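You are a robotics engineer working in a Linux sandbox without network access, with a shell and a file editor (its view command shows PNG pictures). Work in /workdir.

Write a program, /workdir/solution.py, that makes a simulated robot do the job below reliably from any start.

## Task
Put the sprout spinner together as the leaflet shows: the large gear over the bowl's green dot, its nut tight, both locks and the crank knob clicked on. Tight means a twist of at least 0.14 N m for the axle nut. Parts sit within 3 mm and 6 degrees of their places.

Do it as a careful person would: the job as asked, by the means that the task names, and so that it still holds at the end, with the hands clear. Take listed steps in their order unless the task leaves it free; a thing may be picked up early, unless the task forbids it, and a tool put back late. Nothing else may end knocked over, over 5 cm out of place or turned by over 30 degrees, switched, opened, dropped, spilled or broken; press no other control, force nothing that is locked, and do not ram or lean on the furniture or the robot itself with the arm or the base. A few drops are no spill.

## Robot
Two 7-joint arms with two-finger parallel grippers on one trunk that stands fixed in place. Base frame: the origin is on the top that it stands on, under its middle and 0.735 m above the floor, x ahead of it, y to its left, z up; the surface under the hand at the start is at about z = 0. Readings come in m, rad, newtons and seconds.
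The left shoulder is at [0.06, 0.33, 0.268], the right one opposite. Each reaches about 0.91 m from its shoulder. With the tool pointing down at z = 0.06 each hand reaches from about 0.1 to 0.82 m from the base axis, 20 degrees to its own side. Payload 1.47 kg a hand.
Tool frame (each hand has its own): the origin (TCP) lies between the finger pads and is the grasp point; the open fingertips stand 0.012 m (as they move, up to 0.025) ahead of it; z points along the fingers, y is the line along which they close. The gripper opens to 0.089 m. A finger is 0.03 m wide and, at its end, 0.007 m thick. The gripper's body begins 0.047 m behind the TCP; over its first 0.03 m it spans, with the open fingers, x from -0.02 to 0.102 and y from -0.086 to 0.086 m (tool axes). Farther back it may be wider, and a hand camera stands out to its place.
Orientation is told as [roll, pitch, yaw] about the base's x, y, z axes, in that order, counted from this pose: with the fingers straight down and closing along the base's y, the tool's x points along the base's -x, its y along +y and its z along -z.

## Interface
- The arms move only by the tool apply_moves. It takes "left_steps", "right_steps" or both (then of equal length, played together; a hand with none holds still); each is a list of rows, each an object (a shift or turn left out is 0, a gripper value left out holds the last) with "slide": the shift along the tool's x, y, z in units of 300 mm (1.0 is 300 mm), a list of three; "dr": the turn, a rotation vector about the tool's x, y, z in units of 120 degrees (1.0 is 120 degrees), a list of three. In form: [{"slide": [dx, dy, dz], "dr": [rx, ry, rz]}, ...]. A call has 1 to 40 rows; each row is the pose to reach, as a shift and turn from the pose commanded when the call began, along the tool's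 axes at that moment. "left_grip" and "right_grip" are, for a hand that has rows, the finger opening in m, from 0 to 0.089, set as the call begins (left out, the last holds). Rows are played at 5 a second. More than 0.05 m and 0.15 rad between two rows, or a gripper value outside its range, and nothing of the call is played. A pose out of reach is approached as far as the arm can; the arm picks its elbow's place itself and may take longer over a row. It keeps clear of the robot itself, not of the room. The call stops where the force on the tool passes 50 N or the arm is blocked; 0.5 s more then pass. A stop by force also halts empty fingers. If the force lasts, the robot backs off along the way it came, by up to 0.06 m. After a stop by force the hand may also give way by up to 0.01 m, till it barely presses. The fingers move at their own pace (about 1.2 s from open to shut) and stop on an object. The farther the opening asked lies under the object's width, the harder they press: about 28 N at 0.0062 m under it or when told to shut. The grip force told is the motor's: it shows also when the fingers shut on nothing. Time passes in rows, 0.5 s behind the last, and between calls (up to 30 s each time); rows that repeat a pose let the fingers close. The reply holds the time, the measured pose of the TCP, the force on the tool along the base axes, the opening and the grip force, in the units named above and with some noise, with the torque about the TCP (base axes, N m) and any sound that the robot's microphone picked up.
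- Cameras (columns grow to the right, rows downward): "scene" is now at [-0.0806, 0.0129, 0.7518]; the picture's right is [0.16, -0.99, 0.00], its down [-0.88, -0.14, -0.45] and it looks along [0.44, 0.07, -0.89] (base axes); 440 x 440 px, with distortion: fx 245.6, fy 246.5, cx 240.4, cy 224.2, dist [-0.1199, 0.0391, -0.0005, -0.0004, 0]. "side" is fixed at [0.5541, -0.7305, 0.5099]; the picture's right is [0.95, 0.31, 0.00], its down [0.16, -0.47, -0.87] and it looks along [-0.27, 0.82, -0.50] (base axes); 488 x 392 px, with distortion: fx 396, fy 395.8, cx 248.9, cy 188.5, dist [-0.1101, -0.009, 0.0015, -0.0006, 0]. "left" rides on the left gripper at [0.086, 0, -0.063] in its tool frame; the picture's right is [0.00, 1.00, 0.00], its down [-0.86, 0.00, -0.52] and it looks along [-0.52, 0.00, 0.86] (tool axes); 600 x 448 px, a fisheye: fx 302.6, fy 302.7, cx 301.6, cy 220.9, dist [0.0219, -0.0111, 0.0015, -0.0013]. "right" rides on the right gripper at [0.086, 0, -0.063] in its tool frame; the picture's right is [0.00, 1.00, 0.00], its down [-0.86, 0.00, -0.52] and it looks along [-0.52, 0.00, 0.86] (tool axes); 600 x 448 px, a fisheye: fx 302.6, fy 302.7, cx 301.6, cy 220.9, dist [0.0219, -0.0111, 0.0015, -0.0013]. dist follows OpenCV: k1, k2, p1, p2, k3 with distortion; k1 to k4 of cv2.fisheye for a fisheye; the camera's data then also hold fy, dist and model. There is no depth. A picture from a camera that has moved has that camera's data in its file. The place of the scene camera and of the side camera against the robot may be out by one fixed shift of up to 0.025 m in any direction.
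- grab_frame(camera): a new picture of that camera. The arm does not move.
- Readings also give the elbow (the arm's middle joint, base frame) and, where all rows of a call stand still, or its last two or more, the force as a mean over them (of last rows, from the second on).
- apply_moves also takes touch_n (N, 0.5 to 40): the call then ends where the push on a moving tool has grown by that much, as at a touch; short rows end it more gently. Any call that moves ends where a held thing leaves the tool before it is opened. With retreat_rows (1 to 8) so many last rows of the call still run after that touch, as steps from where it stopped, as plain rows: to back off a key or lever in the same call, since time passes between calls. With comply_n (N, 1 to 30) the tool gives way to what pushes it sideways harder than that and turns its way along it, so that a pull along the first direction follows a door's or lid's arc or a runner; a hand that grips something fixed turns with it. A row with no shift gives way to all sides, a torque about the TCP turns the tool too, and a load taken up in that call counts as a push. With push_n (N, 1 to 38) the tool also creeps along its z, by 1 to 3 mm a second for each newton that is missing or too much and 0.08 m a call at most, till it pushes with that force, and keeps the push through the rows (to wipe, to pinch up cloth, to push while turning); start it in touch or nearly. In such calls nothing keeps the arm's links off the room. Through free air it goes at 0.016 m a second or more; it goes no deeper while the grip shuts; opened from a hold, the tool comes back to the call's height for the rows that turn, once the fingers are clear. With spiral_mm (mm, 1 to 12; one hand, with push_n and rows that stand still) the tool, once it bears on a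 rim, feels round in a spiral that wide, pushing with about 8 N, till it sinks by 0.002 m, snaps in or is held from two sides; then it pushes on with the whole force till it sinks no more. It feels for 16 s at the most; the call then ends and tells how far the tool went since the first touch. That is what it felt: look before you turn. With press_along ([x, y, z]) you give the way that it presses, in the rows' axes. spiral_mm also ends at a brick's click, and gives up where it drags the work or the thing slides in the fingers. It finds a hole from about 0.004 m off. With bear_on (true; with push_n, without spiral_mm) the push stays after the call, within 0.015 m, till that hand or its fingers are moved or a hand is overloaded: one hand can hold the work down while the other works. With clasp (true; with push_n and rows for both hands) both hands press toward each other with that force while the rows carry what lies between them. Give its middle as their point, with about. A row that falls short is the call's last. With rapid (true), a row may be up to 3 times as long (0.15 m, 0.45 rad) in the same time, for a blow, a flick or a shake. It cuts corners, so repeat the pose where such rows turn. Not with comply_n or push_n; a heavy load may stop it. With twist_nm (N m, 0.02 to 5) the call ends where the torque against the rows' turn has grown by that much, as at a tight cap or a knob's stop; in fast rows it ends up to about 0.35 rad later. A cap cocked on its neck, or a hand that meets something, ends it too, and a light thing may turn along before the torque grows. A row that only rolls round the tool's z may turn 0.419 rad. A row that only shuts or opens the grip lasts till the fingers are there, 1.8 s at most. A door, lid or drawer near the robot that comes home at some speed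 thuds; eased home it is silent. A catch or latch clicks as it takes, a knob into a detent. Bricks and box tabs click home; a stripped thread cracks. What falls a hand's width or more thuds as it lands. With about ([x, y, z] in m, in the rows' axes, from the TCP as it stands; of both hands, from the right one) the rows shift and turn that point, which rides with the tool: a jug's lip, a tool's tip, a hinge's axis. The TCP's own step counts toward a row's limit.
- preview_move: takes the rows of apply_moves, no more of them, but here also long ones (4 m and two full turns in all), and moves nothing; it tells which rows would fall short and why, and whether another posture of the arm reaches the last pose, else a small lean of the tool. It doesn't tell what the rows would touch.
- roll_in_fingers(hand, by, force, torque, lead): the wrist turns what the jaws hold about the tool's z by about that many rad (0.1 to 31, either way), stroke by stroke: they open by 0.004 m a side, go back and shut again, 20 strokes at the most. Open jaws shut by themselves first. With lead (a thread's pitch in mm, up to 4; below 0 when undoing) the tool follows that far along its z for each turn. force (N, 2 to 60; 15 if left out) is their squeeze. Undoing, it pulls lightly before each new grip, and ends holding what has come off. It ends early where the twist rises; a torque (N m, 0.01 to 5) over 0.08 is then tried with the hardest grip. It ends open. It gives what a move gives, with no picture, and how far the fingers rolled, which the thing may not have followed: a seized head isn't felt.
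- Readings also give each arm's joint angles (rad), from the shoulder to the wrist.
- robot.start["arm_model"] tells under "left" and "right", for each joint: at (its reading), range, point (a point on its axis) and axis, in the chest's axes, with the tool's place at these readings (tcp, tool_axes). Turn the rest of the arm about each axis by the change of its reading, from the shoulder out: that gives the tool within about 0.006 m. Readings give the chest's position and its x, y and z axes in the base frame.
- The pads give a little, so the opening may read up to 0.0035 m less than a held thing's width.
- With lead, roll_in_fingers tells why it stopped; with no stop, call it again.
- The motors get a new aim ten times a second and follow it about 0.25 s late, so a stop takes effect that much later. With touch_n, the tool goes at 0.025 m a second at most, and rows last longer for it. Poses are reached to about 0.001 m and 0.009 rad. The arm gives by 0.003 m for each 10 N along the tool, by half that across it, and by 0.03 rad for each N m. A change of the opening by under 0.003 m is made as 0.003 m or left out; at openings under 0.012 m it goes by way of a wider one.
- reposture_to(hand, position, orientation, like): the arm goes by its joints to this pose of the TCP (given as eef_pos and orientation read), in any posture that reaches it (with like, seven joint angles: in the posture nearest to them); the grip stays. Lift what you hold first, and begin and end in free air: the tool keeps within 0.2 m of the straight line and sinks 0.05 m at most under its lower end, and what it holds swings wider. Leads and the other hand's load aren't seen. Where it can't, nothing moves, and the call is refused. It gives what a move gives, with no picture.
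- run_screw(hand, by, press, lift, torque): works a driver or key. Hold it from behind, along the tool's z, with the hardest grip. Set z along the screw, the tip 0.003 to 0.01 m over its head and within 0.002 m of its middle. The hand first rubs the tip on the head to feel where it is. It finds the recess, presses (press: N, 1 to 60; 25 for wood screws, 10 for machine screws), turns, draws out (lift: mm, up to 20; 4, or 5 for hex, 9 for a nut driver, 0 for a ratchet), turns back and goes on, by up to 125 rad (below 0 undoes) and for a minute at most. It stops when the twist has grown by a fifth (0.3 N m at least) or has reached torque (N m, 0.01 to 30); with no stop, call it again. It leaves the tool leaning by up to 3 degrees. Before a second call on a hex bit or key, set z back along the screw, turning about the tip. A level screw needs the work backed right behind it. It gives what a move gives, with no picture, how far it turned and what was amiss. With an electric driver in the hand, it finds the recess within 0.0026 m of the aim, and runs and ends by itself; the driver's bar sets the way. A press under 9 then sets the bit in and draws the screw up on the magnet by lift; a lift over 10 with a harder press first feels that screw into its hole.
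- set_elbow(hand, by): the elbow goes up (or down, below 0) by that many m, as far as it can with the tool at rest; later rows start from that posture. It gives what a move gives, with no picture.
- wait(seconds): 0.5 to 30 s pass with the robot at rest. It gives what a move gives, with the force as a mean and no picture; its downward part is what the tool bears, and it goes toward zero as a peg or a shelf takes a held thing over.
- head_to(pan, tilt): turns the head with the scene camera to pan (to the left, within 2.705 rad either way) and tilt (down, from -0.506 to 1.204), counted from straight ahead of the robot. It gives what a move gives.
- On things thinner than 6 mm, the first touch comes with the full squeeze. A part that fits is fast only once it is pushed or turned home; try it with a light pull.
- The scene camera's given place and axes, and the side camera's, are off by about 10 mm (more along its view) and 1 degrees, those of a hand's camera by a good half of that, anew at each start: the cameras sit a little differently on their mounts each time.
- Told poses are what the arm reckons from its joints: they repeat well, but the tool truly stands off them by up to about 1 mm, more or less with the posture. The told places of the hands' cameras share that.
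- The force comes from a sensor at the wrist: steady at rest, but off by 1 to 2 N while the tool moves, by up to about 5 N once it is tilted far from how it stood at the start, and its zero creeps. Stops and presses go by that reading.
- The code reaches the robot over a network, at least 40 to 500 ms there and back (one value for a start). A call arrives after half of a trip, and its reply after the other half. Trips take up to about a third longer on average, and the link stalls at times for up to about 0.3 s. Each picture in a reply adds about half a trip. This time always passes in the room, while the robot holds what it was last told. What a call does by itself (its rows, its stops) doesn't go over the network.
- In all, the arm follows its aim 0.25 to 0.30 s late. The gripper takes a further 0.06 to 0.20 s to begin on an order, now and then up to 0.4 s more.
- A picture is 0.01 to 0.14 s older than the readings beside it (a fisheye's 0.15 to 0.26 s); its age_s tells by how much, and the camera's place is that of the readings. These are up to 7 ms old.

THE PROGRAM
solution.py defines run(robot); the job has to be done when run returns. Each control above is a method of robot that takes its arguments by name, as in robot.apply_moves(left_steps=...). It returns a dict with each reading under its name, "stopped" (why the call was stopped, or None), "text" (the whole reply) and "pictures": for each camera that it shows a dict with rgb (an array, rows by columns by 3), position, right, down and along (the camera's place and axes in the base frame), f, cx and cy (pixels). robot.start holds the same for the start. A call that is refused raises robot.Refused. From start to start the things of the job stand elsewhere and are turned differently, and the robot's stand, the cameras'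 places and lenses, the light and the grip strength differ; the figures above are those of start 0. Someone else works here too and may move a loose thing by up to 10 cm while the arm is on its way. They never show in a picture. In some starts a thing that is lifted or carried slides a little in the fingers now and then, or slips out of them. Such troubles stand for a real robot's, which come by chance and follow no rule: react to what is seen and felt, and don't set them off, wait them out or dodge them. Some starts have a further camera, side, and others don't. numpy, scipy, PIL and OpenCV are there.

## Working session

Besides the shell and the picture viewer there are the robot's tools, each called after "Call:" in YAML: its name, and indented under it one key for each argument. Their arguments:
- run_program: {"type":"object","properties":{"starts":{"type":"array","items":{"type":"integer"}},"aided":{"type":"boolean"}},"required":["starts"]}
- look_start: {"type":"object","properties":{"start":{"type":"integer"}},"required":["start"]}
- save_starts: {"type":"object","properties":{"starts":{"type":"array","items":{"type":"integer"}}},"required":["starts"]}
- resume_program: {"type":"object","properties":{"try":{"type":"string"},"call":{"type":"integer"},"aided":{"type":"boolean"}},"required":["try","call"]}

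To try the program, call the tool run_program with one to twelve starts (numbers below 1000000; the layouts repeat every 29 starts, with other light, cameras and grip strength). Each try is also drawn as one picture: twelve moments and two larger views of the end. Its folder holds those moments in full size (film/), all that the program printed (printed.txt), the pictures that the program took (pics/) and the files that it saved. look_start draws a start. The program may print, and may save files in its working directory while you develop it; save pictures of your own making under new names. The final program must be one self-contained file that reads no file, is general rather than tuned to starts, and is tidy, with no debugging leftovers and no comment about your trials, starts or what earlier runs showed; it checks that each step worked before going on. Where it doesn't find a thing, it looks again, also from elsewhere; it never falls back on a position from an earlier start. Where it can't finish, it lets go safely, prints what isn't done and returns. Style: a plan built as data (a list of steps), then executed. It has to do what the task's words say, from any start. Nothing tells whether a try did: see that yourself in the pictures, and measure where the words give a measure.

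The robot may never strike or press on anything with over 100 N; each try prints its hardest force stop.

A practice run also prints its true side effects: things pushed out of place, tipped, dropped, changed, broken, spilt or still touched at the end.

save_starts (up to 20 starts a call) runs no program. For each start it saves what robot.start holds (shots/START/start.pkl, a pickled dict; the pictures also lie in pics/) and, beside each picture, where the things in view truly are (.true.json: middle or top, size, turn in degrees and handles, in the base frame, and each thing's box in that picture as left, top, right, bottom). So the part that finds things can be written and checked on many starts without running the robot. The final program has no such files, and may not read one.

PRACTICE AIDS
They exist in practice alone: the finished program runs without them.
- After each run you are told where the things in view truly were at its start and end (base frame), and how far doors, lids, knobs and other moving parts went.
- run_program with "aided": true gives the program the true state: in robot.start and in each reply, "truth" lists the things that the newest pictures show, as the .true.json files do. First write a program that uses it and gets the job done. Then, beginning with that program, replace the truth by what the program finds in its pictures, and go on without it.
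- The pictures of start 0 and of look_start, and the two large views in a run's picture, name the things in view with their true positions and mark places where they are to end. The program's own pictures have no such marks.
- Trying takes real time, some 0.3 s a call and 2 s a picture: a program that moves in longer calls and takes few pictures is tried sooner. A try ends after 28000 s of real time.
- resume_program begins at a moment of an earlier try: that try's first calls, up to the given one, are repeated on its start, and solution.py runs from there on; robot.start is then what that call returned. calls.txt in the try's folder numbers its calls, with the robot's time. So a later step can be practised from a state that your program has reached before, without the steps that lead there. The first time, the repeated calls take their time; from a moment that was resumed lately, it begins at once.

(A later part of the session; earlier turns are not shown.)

```bash
cd /workdir; wc -l dev/src/*.py; cat dev/src/00_head.py dev/src/10_geometry.py dev/src/20_kinematics.py
```

```text
    35 dev/src/00_head.py
   170 dev/src/10_geometry.py
   118 dev/src/20_kinematics.py
   146 dev/src/30_parts.py
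   138 dev/src/40_views.py
   174 dev/src/50_fitting.py
   174 dev/src/55_finding.py
    64 dev/src/60_room.py
   336 dev/src/70_motion.py
   173 dev/src/75_grips.py
   255 dev/src/80_looking.py
   360 dev/src/85_handling.py
    59 dev/src/90_plan.py
  2202 total
"""Puts the sprout spinner together with two arms.

PLAN, at the end of this file, lists the leaflet's steps. For each step the robot finds the part in its hand
cameras, plans a grip that suits both the part's resting place and its seat (setting it down in between where
none does), fits the part by feel and then checks it. Lengths are in metres unless a table says millimetres.
"""
import contextlib
import copy
import functools
import itertools
import math
import re
from dataclasses import dataclass, field

import cv2
import numpy as np
from scipy import ndimage
from scipy.linalg import block_diag
from scipy.spatial.transform import Rotation

MM = 0.001
DEG = math.pi / 180
X, Y, Z = np.eye(3)


class Trouble(Exception):
    """An action did not have the effect it should have."""


class Blocked(Trouble):
    """An arm does not get to a pose."""


class Lost(Trouble):
    """A part is not where it was thought to be."""
# ---------------------------------------------------------------- geometry

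def length(v):
    return np.sqrt(dot(v, v))


def unit(v):
    return np.asarray(v, float) / np.maximum(length(v), 1e-12)[..., None]


def dot(a, b):
    return np.einsum('...i,...i', a, b)


def wrap(angle, period=2 * math.pi):
    return (angle + period / 2) % period - period / 2


def ramp(value, zero, one):
    """Goes from 0 to 1 while the value goes from `zero` to `one`."""
    return np.clip((value - zero) / (one - zero), 0, 1)


def circle(count):
    return np.arange(count) * 2 * math.pi / count


def heading(angle):
    return np.stack([np.cos(angle), np.sin(angle), np.zeros_like(angle)], -1)


def turn(axis, angle):
    """Rotation matrices about one axis, for an angle or an array of them."""
    angle = np.asarray(angle, float)[..., None, None]
    x, y, z = unit(axis)
    k = np.array([[0, -z, y], [z, 0, -x], [-y, x, 0]])
    return np.eye(3) + np.sin(angle) * k + (1 - np.cos(angle)) * (k @ k)


def apply(R, v):
    return (R @ np.asarray(v)[..., None])[..., 0]


def angle_about(axis, a, b):
    """The turn about the axis that takes a toward b."""
    return np.arctan2(dot(axis, np.cross(a, b)), dot(a, b) - dot(a, axis) * dot(b, axis))


def angle_between(a, b):
    return math.acos(np.clip(unit(a) @ unit(b), -1, 1))


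def pose(R=np.eye(3), p=np.zeros(3)):
    """Homogeneous matrices from rotations and positions."""
    T = np.zeros(np.broadcast_shapes(np.shape(R)[:-2], np.shape(p)[:-1]) + (4, 4))
    T[..., :3, :3], T[..., :3, 3], T[..., 3, 3] = R, p, 1
    return T


def shift(v):
    return pose(p=v)


def spin(axis, angle):
    return pose(turn(axis, angle))


def twist(v):
    """The pose made of a shift v[:3] and a rotation vector v[3:]."""
    return pose(Rotation.from_rotvec(v[3:]).as_matrix(), v[:3])


def untwist(T):
    return np.r_[T[:3, 3], Rotation.from_matrix(T[:3, :3]).as_rotvec()]


def inverse(T):
    return np.linalg.inv(T)


def carry(T, points):
    """Points given in the frames T, in the frame that T is given in."""
    points = np.asarray(points, float)
    if points.ndim == 1:
        return apply(T[..., :3, :3], points) + T[..., :3, 3]
    return points @ T[..., :3, :3].swapaxes(-1, -2) + T[..., None, :3, 3]


def place_of(T):
    return T[..., :3, 3]


def axis_of(T):
    return T[..., :3, 2]


def yaw_of(T):
    return math.atan2(T[1, 0] - T[0, 1], T[0, 0] + T[1, 1])


def tilt_of(T):
    return angle_between(axis_of(T), Z)


def euler_angles(R):
    """Roll, pitch and yaw, also where the pitch is a right angle."""
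    yaw = math.atan2(R[1, 0], R[0, 0])
    R = turn(Z, -yaw) @ R
    return [math.atan2(-R[1, 2], R[1, 1]), math.atan2(-R[2, 0], R[0, 0]), yaw]


def levelled(T):
    return pose(turn(Z, yaw_of(T)), place_of(T))


def squared(T):
    """The frame turned about its own z till its y is level."""
    return T @ spin(Z, angle_about(Z, Y, np.cross(T[2, :3], Z)))


def about(point, T):
    """The motion T, made about a point instead of the origin."""
    return shift(point) @ T @ shift(-np.asarray(point))


def line(start, end, step, swing):
    """Poses from just after `start` to `end`, at most `step` and `swing` apart."""
    way = untwist(inverse(start) @ end)
    count = max(1, math.ceil(length(way[:3]) / step), math.ceil(length(way[3:]) / swing))
    return [start @ twist(way * (i + 1) / count) for i in range(count)]


@dataclass(frozen=True)
class Solid:
    """An upright frustum, in millimetres, drawn out to a rounded box by `core` and hollow if it has a `wall`."""
    z: tuple
    r: tuple
    at: tuple = (0, 0)
    core: tuple = (0, 0)
    wall: float = 0

    def distance(self, points):
        p = points / MM
        (z0, z1), (r0, r1) = self.z, self.r
        dx, dy = abs(p[..., 0] - self.at[0]) - self.core[0], abs(p[..., 1] - self.at[1]) - self.core[1]
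        side = np.hypot(np.maximum(dx, 0), np.maximum(dy, 0)) + np.minimum(np.maximum(dx, dy), 0)
        side = side - r0 - (r1 - r0) * ramp(p[..., 2], z0, z1)
        if self.wall:
            side = np.maximum(side, -self.wall - side)
        end = np.maximum(z0 - p[..., 2], p[..., 2] - z1)
        return (np.hypot(np.maximum(side, 0), np.maximum(end, 0)) + np.minimum(np.maximum(side, end), 0)) * MM

    def rims(self):
        """Points round the lower and the upper edge, and the outward direction at each."""
        (a, b), radius = self.core, max(self.r)
        steps = math.ceil(2 + 1.5 * math.sqrt(radius))
        cores, outs = [], []
        for quarter, (start, end) in enumerate(zip([(a, -b), (a, b), (-a, b), (-a, -b)],
                                                   [(a, b), (-a, b), (-a, -b), (a, -b)])):
            straight = np.linspace(start, end, math.ceil(math.dist(start, end) / 4), endpoint=False)
            cores += [*straight, *[end] * steps]
            outs += [quarter] * len(straight) + [quarter + i / steps for i in range(steps)]
        outs = heading(np.array(outs) * math.pi / 2)
        cores = np.c_[np.add(cores, self.at), np.zeros(len(outs))]
        return np.stack([(cores + r * outs + z * Z) * MM for z, r in zip(self.z, self.r)]), outs


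def rod(z0, z1, r0, r1=None, **more):
    return Solid((z0, z1), (r0, r1 or r0), **more)
# ---------------------------------------------------------------- the robot's shape and kinematics

FINGERS_DOWN = np.diag([-1.0, 1.0, -1.0])
WIDEST = 0.0888
PAD_HALF_WIDTH, PAD_LENGTH = 15 * MM, 32 * MM
JOINT_MARGINS = np.array([0.08, 0.08, 0.08, 0.04, 0.08, 0.08, 0.15])

# Balls that fill a finger: x, outward from the pad, back from the tip, radius (mm).
FINGER = [(x, out, 0.2, 0.2) for x in (-14.8, 14.8) for out in (0.8, 6.8)]
FINGER += [(x, 3.5, back, 3.5) for back in (3.5, 11) for x in (-11.5, -6, 0, 6, 11.5)]
FINGER += [(x, 6, back, 6) for back in (21, 29, 37) for x in (-9, 0, 9)]
FINGER += [(x, out, back, r) for out, back, r in ((9, 45, 9), (17, 55, 10), (26, 65, 11), (30, 75, 12)) for x in (-9, 9)]
# Balls that fill the gripper's body, its plug and its camera: x, y, z in the tool frame, radius (mm).
BODY = [(0, y, -76, 26) for y in (-30, 0, 30)] + [(0, y, z, 38) for y in (-22, 22) for z in (-110, -140)]
BODY += [(0, 0, -175, 46), (0, 0, -215, 48), (0, 0, -255, 50), (50, 0, -100, 18)]
BODY += [(-47, y, z, 15) for y in (-8, 8) for z in (-89, -108)]
BODY += [(x, y, z, 14) for x in (78, 94) for y in (-10, 10) for z in (-66, -88)]
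HAND_BULK = np.array([(0, 0, -20, 65), (30, 0, -85, 90), (0, 0, -170, 60), (0, 0, -240, 60)]) * MM


def fingertip(gap):
    """How far the tips stand ahead of the TCP: the fingers swing on links as they open."""
    return math.sqrt(0.055 ** 2 - (gap / 2 - 0.009) ** 2) - 0.0297


def finger_balls(gap):
    x, out, back, radius = np.array(FINGER).T * MM
    return np.concatenate([np.c_[x, side * (gap / 2 + out), fingertip(gap) - back, radius] for side in (-1, 1)])


def hand_balls(*gaps):
    return np.concatenate([np.array(BODY) * MM] + [finger_balls(gap) for gap in gaps])


def moved_balls(T, balls):
    centres = carry(T, balls[:, :3])
    return np.concatenate([centres, np.broadcast_to(balls[:, 3:], centres.shape[:-1] + (1,))], -1)


class Chain:
    """Kinematics of one arm. The inverse keeps the elbow upright over the line from shoulder to wrist."""

    def __init__(self, model, chest, axes):
        axes = np.array(axes)
        self.low, self.high = np.array(model['range']).T
        self.point = np.array(chest) + np.array(model['point']) @ axes
        self.axis = unit(np.array(model['axis']) @ axes)
        self.tool = pose(Rotation.from_matrix((np.array(model['tool_axes']) @ axes).T).as_matrix(),
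                         np.array(chest) + np.array(model['tcp']) @ axes)
        to_zero = np.array(self.links(-np.array(model['at'])))
        self.point = apply(to_zero[:, :3, :3], self.point) + place_of(to_zero)
        self.axis, self.tool = apply(to_zero[:, :3, :3], self.axis), to_zero[6] @ self.tool
        self.shoulder, _, upper, elbow, wrist, _, _ = self.point
        fore = wrist + dot(elbow - wrist, self.axis[4]) * self.axis[4]
        self.column = np.array([[*self.shoulder[:2], z, 0.058] for z in np.linspace(0.03, self.shoulder[2], 7)])
        out = self.axis[1] * np.sign(self.axis[1] @ self.shoulder)
        self.inner = [(1, self.shoulder + t * (upper - self.shoulder) - aside * out, 0.06)
                      for t, aside in ((0, 0), (0, 0.07), (0.3, 0.06), (0.45, 0), (0.7, 0))]
        self.outer = [(2, elbow + aside * out, 0.05) for aside in (-0.052, 0, 0.052)]
        self.outer += [(2, self.shoulder + 0.85 * (upper - self.shoulder) - 0.02 * out, 0.055)]
        self.outer += [(3, (elbow + fore) / 2 + 0.15 * (wrist - fore) + 0.065 * out, 0.04)]
        self.outer += [(3, fore + t * (wrist - fore) + aside * out, 0.055)
                       for t, aside in ((0.3, 0.035), (0.35, 0), (0.6, 0), (0.8, 0))]
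        self.outer += [(4, wrist + aside * out, 0.05) for aside in (-0.02, 0.04)]

    def links(self, q):
        """For postures q, each link's motion away from the zero posture."""
        motions = [about(self.point[j], spin(self.axis[j], q[..., j])) for j in range(7)]
        return list(itertools.accumulate(motions, np.matmul))

    def forward(self, q):
        return self.links(q)[6] @ self.tool

    def balls(self, q):
        """Balls that fill the upper arm, and balls that fill the arm from the elbow to the wrist."""
        links = self.links(q)
        return [np.concatenate([moved_balls(links[j], np.r_[p, r][None]) for j, p, r in group], -2)
                for group in (self.inner, self.outer)]

    def solve(self, tools, q7):
        """The postures that bring the wrist to its place for given last joints, and by how much each is askew."""
        a, (S, _, _, E, W, _, G) = self.axis, self.point
        hand = tools @ inverse(self.tool) @ about(G, spin(a[6], -q7))
        reach, pitch_axis, roll_axis = carry(hand, W) - S, hand[..., :3, :3] @ a[5], hand[..., :3, :3] @ a[6]
        with np.errstate(invalid='ignore'):
            bend = np.arccos((dot(reach, reach) - dot(W - E, W - E) - dot(E - S, E - S)) / (2 * length(W - E) * length(E - S)))
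        q4 = angle_about(a[3], W - E, E - S) % (2 * math.pi) + bend
        q1 = angle_about(a[0], E - S, reach)
        q2 = angle_about(a[1], turn(a[3], q4) @ (W - E) + E - S, apply(turn(a[0], -q1), reach))
        to_forearm = turn(a[3], -q4) @ turn(a[1], -q2) @ turn(a[0], -q1)
        pitch_axis, roll_axis = apply(to_forearm, pitch_axis), apply(to_forearm, roll_axis)
        q5 = angle_about(a[4], a[5], pitch_axis)
        q6 = angle_about(a[5], a[6], apply(turn(a[4], -q5), roll_axis))
        return np.stack(np.broadcast_arrays(q1, q2, 0, q4, q5, q6, q7), -1), pitch_axis @ a[4]

    def strain(self, q):
        """How awkward postures are: wrist twisted, arm stretched, joints near their ends. Infinite out of range."""
        room = np.minimum(q - self.low, self.high - q)
        strain = 0.3 * q[..., 4] ** 2 + 0.8 * ramp(q[..., 5], 0.2, -0.4)
        strain += 3 * ramp(q[..., 3], 1.0, 0.4) ** 2 + 2 * (ramp(room, 0.35, 0) ** 2).sum(-1)
        return np.where((room > JOINT_MARGINS).all(-1) & (abs(q[..., 4]) < 2), strain, np.inf)

    def postures(self, tools):
        """The easiest posture for each tool pose; NaN where there is none."""
        q7 = np.linspace(self.low[6], self.high[6], 33)
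        askew = self.solve(tools[:, None], q7)[1]
        which, at = np.nonzero(askew[:, :-1] * askew[:, 1:] < 0)
        before, after = askew[which, at], askew[which, at + 1]
        found, askew = self.solve(tools[which], q7[at] + (q7[1] - q7[0]) * before / (before - after))
        strain, best = np.where(abs(askew) < 0.01, self.strain(found), np.inf), np.full((len(tools), 7), np.nan)
        for i in np.argsort(-strain):
            if np.isfinite(strain[i]):
                best[which[i]] = found[i]
        return best

    def posture(self, tool):
        q = self.postures(tool[None])[0]
        return q if np.isfinite(q).all() else None
```

```bash
cd /workdir; cat dev/src/30_parts.py dev/src/40_views.py
```

```text
# ---------------------------------------------------------------- the parts

@dataclass(frozen=True)
class Ring:
    """A level circular edge, in millimetres, notched to some `depth` if it has `teeth`."""
    z: float
    r: float
    at: tuple = (0, 0)
    teeth: int = 0
    depth: float = 0

    @property
    def centre(self):
        return np.array([*self.at, self.z]) * MM

    def outline(self):
        """Points on the edge, and the stretch of edge that each stands for."""
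        if self.teeth:
            angles = (np.arange(self.teeth)[:, None] + [-0.35, -0.25, -0.1, 0.1, 0.25, 0.35]).ravel() / self.teeth
            radii = self.r - self.depth * np.tile([1, 0.55, 0, 0, 0.55, 1], self.teeth)
        else:
            angles = np.linspace(0, 1, 4 * math.ceil(2 + 1.5 * math.sqrt(self.r)), endpoint=False)
            radii = np.full(len(angles), self.r)
        corners = self.centre + radii[:, None] * heading(2 * math.pi * angles) * MM
        stretches = np.roll(corners, -1, 0) - corners
        return corners + stretches / 2 * bool(self.teeth), stretches


@dataclass(frozen=True)
class Band:
    """The stretch of a part that the fingers close on, in millimetres."""
    z: tuple
    width: float
    at: tuple = (0, 0)


@dataclass(frozen=True, eq=False)
class Kind:
    """The shape of a part, upright as in the finished spinner, with the origin in the middle of its foot.

    `marks` are spots of another colour (x, y, z, radius) that tell which way the part is turned. `lying` are the tilts,
    in degrees, at which it can rest on its side.
    """
    name: str
    colour: str
    solids: tuple
    band: Band = None
    rings: tuple = ()
    metal: tuple = ()
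    marks: tuple = ()
    lying: tuple = ()
    eared: bool = False

    def skin(self):
        """Points on the part's edges, as balls without a size."""
        points = np.concatenate([s.rims[0].reshape(-1, 3) for s in self.solids + self.metal])
        return np.c_[points, np.zeros(len(points))]

    def height(self):
        return max(s.z[1] for s in self.solids) * MM

    def middle(self):
        return Z * self.height / 2

    def radius(self):
        return max(max(s.r) for s in self.solids) * MM

    def extent(self):
        return length(self.skin[:, :3] - self.middle).max()

    @property
    def small(self):
        return self.radius < 0.02

    @property
    def teeth(self):
        return max([ring.teeth for ring in self.rings], default=0)

    def distance(self, points):
        return np.min([s.distance(points) for s in self.solids + self.metal], 0)

    def shows(self, points, eye):
        """Which points on the part the part itself does not hide from the eye."""
        sight = points + np.array([2.5, 5, 9, 14, 22])[:, None, None] * MM * unit(eye - points)
        return np.all([solid.distance(sight) > -0.4 * MM for solid in self.solids], (0, 1))


EARS = ((92, 0), (-92, 0))
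AXLE = (0, -48)
CRANK = (25, 0)
GREEN_DOT = np.array([0, -72, 44]) * MM
BOWL_MOUTH = rod(85, 85.5, 73)

BOWL = Kind('bowl', 'white',
            (rod(0, 85.5, 64, 79, wall=5.3), *[rod(79.5, 85.5, 0.5, at=(x, 0), core=(12, 11)) for x in (-90, 90)]),
            rings=(Ring(85.5, 79), Ring(85.5, 73.7)),
            metal=tuple(rod(85.5, 103, 3.75, at=ear) for ear in EARS), eared=True)
BASKET = Kind('basket', 'green', (rod(0, 60, 56, 67, wall=4), rod(0, 4, 56), rod(0, 20, 8.8), rod(20, 26, 4.3)),
              Band((5, 20), 17.6), rings=(Ring(60, 67), Ring(60, 63.3), Ring(20, 9)))
DISC = Kind('drive disc', 'white', (rod(6, 10, 67), rod(0, 6, 60), rod(10, 20, 7.5)),
            Band((22, 46), 9.4), rings=(Ring(9.8, 67), Ring(45.8, 4.7)), metal=(rod(20, 46, 4.6),))
LID = Kind('lid', 'blue',
           (rod(0, 2.4, 79), rod(2.4, 4, 79, 77.6), rod(4, 29, 1, at=(0, 33), core=(24, 5)),
            *[rod(0, 4, 11, at=ear) for ear in EARS], rod(0, 4, 0.5, core=(88, 8.5))),
           Band((6, 29), 12, at=(0, 33)), rings=(Ring(4, 5.5), *[Ring(4, 4.7, ear) for ear in EARS]),
           metal=(rod(4, 17.5, 5, at=AXLE), rod(17.5, 29, 3.4, at=AXLE)), marks=((*AXLE, 19, 4.5),), eared=True)
LOCK = Kind('lock', 'red', (rod(0, 18, 9), rod(18, 20, 9, 7.3)),
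            Band((0, 18), 18), rings=(Ring(18, 9), Ring(20, 7.3), Ring(0, 9), Ring(0, 4.5)), lying=(90,))
SMALL_GEAR = Kind('small gear', 'yellow', (rod(0, 8, 14.5), rod(8, 19, 9.4)), Band((8, 19), 18.8), lying=(112,),
                  rings=(Ring(19, 9.4), Ring(19, 4.5), Ring(0, 5), *[Ring(z, 15, teeth=10, depth=5.4) for z in (0, 8)]))
LARGE_GEAR = Kind('large gear', 'orange', (rod(0, 8, 37), rod(8, 14, 11)), Band((0, 8), 74.4),
                  rings=(Ring(14, 11), Ring(14, 5), Ring(0, 5.5), *[Ring(z, 37.3, teeth=28, depth=5.2) for z in (0, 8)]),
                  metal=(rod(8, 21, 3, at=CRANK),), marks=((*CRANK, 10, 2.8), (*CRANK, 21, 3)))
NUT = Kind('nut', 'white', (rod(12, 24.3, 12.3), rod(24.3, 26, 12.3, 11), rod(0, 12, 6.75)),
           Band((12, 24.3), 24.8), rings=(Ring(24.3, 12.3), Ring(12, 12.3), Ring(0, 6.75), Ring(0, 3.6)), lying=(90, 65))
KNOB = Kind('knob', 'black', (rod(0, 10, 6.75), rod(10, 28, 6.75, 9.3), rod(28, 39, 9.3, 9.5), rod(39, 44, 9.5, 6.5)),
            Band((25, 40), 19), lying=(90,))
PARTS = (BOWL, BASKET, LID, LARGE_GEAR, DISC, SMALL_GEAR, LOCK, LOCK, NUT, KNOB)
CLICKING = (LOCK, KNOB)


@dataclass(eq=False)
class Thing:
    """A part or a fixture at its pose. That of a part that has `fallen` is only a guess."""
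    kind: Kind
    pose: np.ndarray
    fallen: bool = False

    @property
    def middle(self):
        return carry(self.pose, self.kind.middle)

    @property
    def box(self):
        points = carry(self.pose, self.kind.skin[:, :3])
        return points.min(0), points.max(0)

    @property
    def bottom(self):
        return self.box[0][2]
# ---------------------------------------------------------------- pictures

WOOD = np.array([0.21, -0.27])
CHROMA_BINS = np.arange(-1, 1.01, 0.02)

# How much a pixel has each colour, from its log red/green (a) and log blue/green (b) against a grey thing.
COLOURS = {
    'wood': lambda a, b: ramp(a, 0.07, 0.12) * ramp(a, 0.55, 0.42) * ramp(b, -0.08, -0.14) * ramp(b, -0.72, -0.6),
    'board': lambda a, b: ramp(b - a, 0.14, 0.22) * ramp(b - a, 0.85, 0.65) * ramp(b, -0.02, 0.04),
    'blue': lambda a, b: ramp(b - a, 0.55, 0.95) * ramp(b, 0.15, 0.3),
    'green': lambda a, b: ramp(np.maximum(a, b), -0.1, -0.3),
    'yellow': lambda a, b: ramp(b + 1.6 * a, -0.08, -0.25) * ramp(a, -0.1, 0.05) * ramp(b, -0.15, -0.3),
    'orange': lambda a, b: ramp(a, 0.38, 0.6) * ramp(b, -0.25, -0.45) * ramp(a + 0.4 * b, 0, 0.15),
    'red': lambda a, b: ramp(a, 0.35, 0.7) * ramp(b + 0.25 * a, -0.2, 0.05),
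    'white': lambda a, b: ramp(a, 0.16, 0.07) * ramp(b - a, 0.24, 0.1) * ramp(a, -0.18, -0.1),
    'black': lambda a, b: ramp(a - b, 0.5, 0.25) * ramp(a - b, -0.42, -0.26),
}


@dataclass(eq=False)
class Camera:
    """What has been learnt about a camera: how it sits on its mount, how far its hand stands off the told place, and
    its colour cast."""
    mount: np.ndarray = field(default_factory=pose)
    offset: np.ndarray = field(default_factory=lambda: np.zeros(3))
    table_colours: np.ndarray = field(default_factory=lambda: np.zeros((len(CHROMA_BINS) - 1,) * 2))

    @property
    def cast(self):
        peak = np.unravel_index(ndimage.gaussian_filter(self.table_colours, 2).argmax(), self.table_colours.shape)
        return CHROMA_BINS[list(peak)] + 0.01 - WOOD


def sample(image, uv):
    uv = np.asarray(uv, np.float32)
    flat = uv.reshape(-1, uv.shape[-2], 2)
    values = cv2.remap(image, flat[..., 0], flat[..., 1], cv2.INTER_LINEAR)
    return values.reshape(uv.shape[:-1] + image.shape[2:])


def disk(radius):
    return cv2.getStructuringElement(cv2.MORPH_ELLIPSE, (2 * round(radius) + 1,) * 2)


def told_frame(picture):
    axes = Rotation.from_matrix(np.array([picture[k] for k in ('right', 'down', 'along')]).T)
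    return pose(axes.as_matrix(), picture['position'])


class View:
    """One picture, with the robot's own limbs masked out."""

    def __init__(self, picture, camera, robot_balls):
        self.camera, self.lens = camera, {k: v for k, v in picture.items() if k != 'rgb'}
        self.told = told_frame(picture)
        self.fisheye = picture.get('model') == 'fisheye'
        self.rgb = picture['rgb']
        self.smooth = cv2.GaussianBlur(self.rgb.astype(np.float32), (0, 0), 0.75)
        self.chroma = np.log((self.smooth[..., ::2] + 4) / (self.smooth[..., 1:2] + 4))
        self.robot_balls, self.maps = robot_balls, {}
        self.mask_robot()

    def mask_robot(self):
        balls, self.seen = self.robot_balls, np.ones(self.rgb.shape[:2], np.float32)
        rows, columns = np.indices(self.seen.shape)
        off_centre = np.hypot(columns - self.lens['cx'], rows - self.lens['cy']) / self.lens['f']
        if self.fisheye:
            self.seen[(off_centre > 1.07) | (rows > 0.86 * len(rows))] = 0
        local = carry(inverse(self.frame), balls[:, :3])
        ahead = local[:, 2] > np.maximum(1.5 * balls[:, 3], 0.4 * length(local))
        sizes = 1.2 * self.lens['f'] * balls[:, 3] / (length(local) if self.fisheye else local[:, 2]) + 2
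        for (u, v), size in zip(self.project(balls[ahead, :3]), sizes[ahead]):
            cv2.circle(self.seen, (round(u), round(v)), round(size), 0, -1)
        self.seen = cv2.erode(self.seen, disk(2), borderValue=0)

    @property
    def frame(self):
        return shift(self.camera.offset) @ self.told @ self.camera.mount

    @property
    def eye(self):
        return place_of(self.frame)

    def project(self, points):
        local = (points - self.eye) @ self.frame[:3, :3]
        aside = np.maximum(length(local[..., :2]), 1e-9)
        angle, k = np.arctan2(aside, local[..., 2]), self.lens['dist']
        if self.fisheye:
            radius = angle * np.polyval([k[3], k[2], k[1], k[0], 1], np.minimum(angle, 1.3) ** 2)
        else:
            slope = np.tan(np.minimum(angle, 1.5))
            radius = slope * np.polyval([k[4], k[1], k[0], 1], np.minimum(slope, 1.3) ** 2)
        focal, centre = [self.lens['f'], self.lens['fy']], [self.lens['cx'], self.lens['cy']]
        return local[..., :2] * (radius / aside)[..., None] * focal + centre

    def scale(self, point):
        """Pixels per metre at a point."""
        return self.lens['f'] / length(point - self.eye)

    def sees(self, points):
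        return sample(self.seen, self.project(np.atleast_2d(points))) > 0.99

    def learn_cast(self, table_points):
        """Counts the warm colours on the table top; the commonest is the wood's."""
        chroma = sample(self.chroma, self.project(table_points))[self.sees(table_points)]
        warm = chroma[chroma[:, 0] - chroma[:, 1] > 0.3]
        self.camera.table_colours += np.histogram2d(*warm.T, [CHROMA_BINS] * 2)[0]

    def colour(self, name, closing=0):
        """A map from 0 to 1 of a colour, with notches up to `closing` pixels in radius filled."""
        if (name, closing) not in self.maps:
            if closing:
                share = cv2.morphologyEx(self.colour(name), cv2.MORPH_CLOSE, disk(closing))
            elif name == 'dark':
                light = np.log(self.smooth.max(-1) + 4)
                share = ramp(cv2.morphologyEx(light, cv2.MORPH_BLACKHAT, np.ones((71, 71))), 0.5, 1.1) * ramp(light, 4.3, 3.8)
            elif name == 'bare':
                share = np.maximum(self.colour('wood'), self.colour('board'))
            else:
                share = COLOURS[name](*np.moveaxis(self.chroma - self.camera.cast, -1, 0))
                share *= {'white': 1 - self.colour('dark'), 'black': self.colour('dark')}.get(name, 1)
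            self.maps[name, closing] = share.astype(np.float32)
        return self.maps[name, closing]

    def silhouette(self, solids, T, grow=0):
        mask = np.zeros(self.seen.shape, np.uint8)
        for solid in solids:
            uv = np.clip(self.project(carry(T, solid.rims[0].reshape(-1, 3))), -2000, 2000)
            cv2.fillConvexPoly(mask, cv2.convexHull((uv * 16).astype(np.int32)), 1, shift=4)
        return cv2.dilate(mask, disk(grow)) if grow else mask

    def without(self, hiders, window=None):
        """This view less the pixels that show any of these things, and less all outside the mouth of a `window` bowl."""
        view = copy.copy(self)
        view.seen = self.seen * self.silhouette([BOWL_MOUTH], window.pose) if window else self.seen.copy()
        for thing in hiders:
            view.seen[self.silhouette(thing.kind.solids + thing.kind.metal, thing.pose, 2) > 0] = 0
        return view
```

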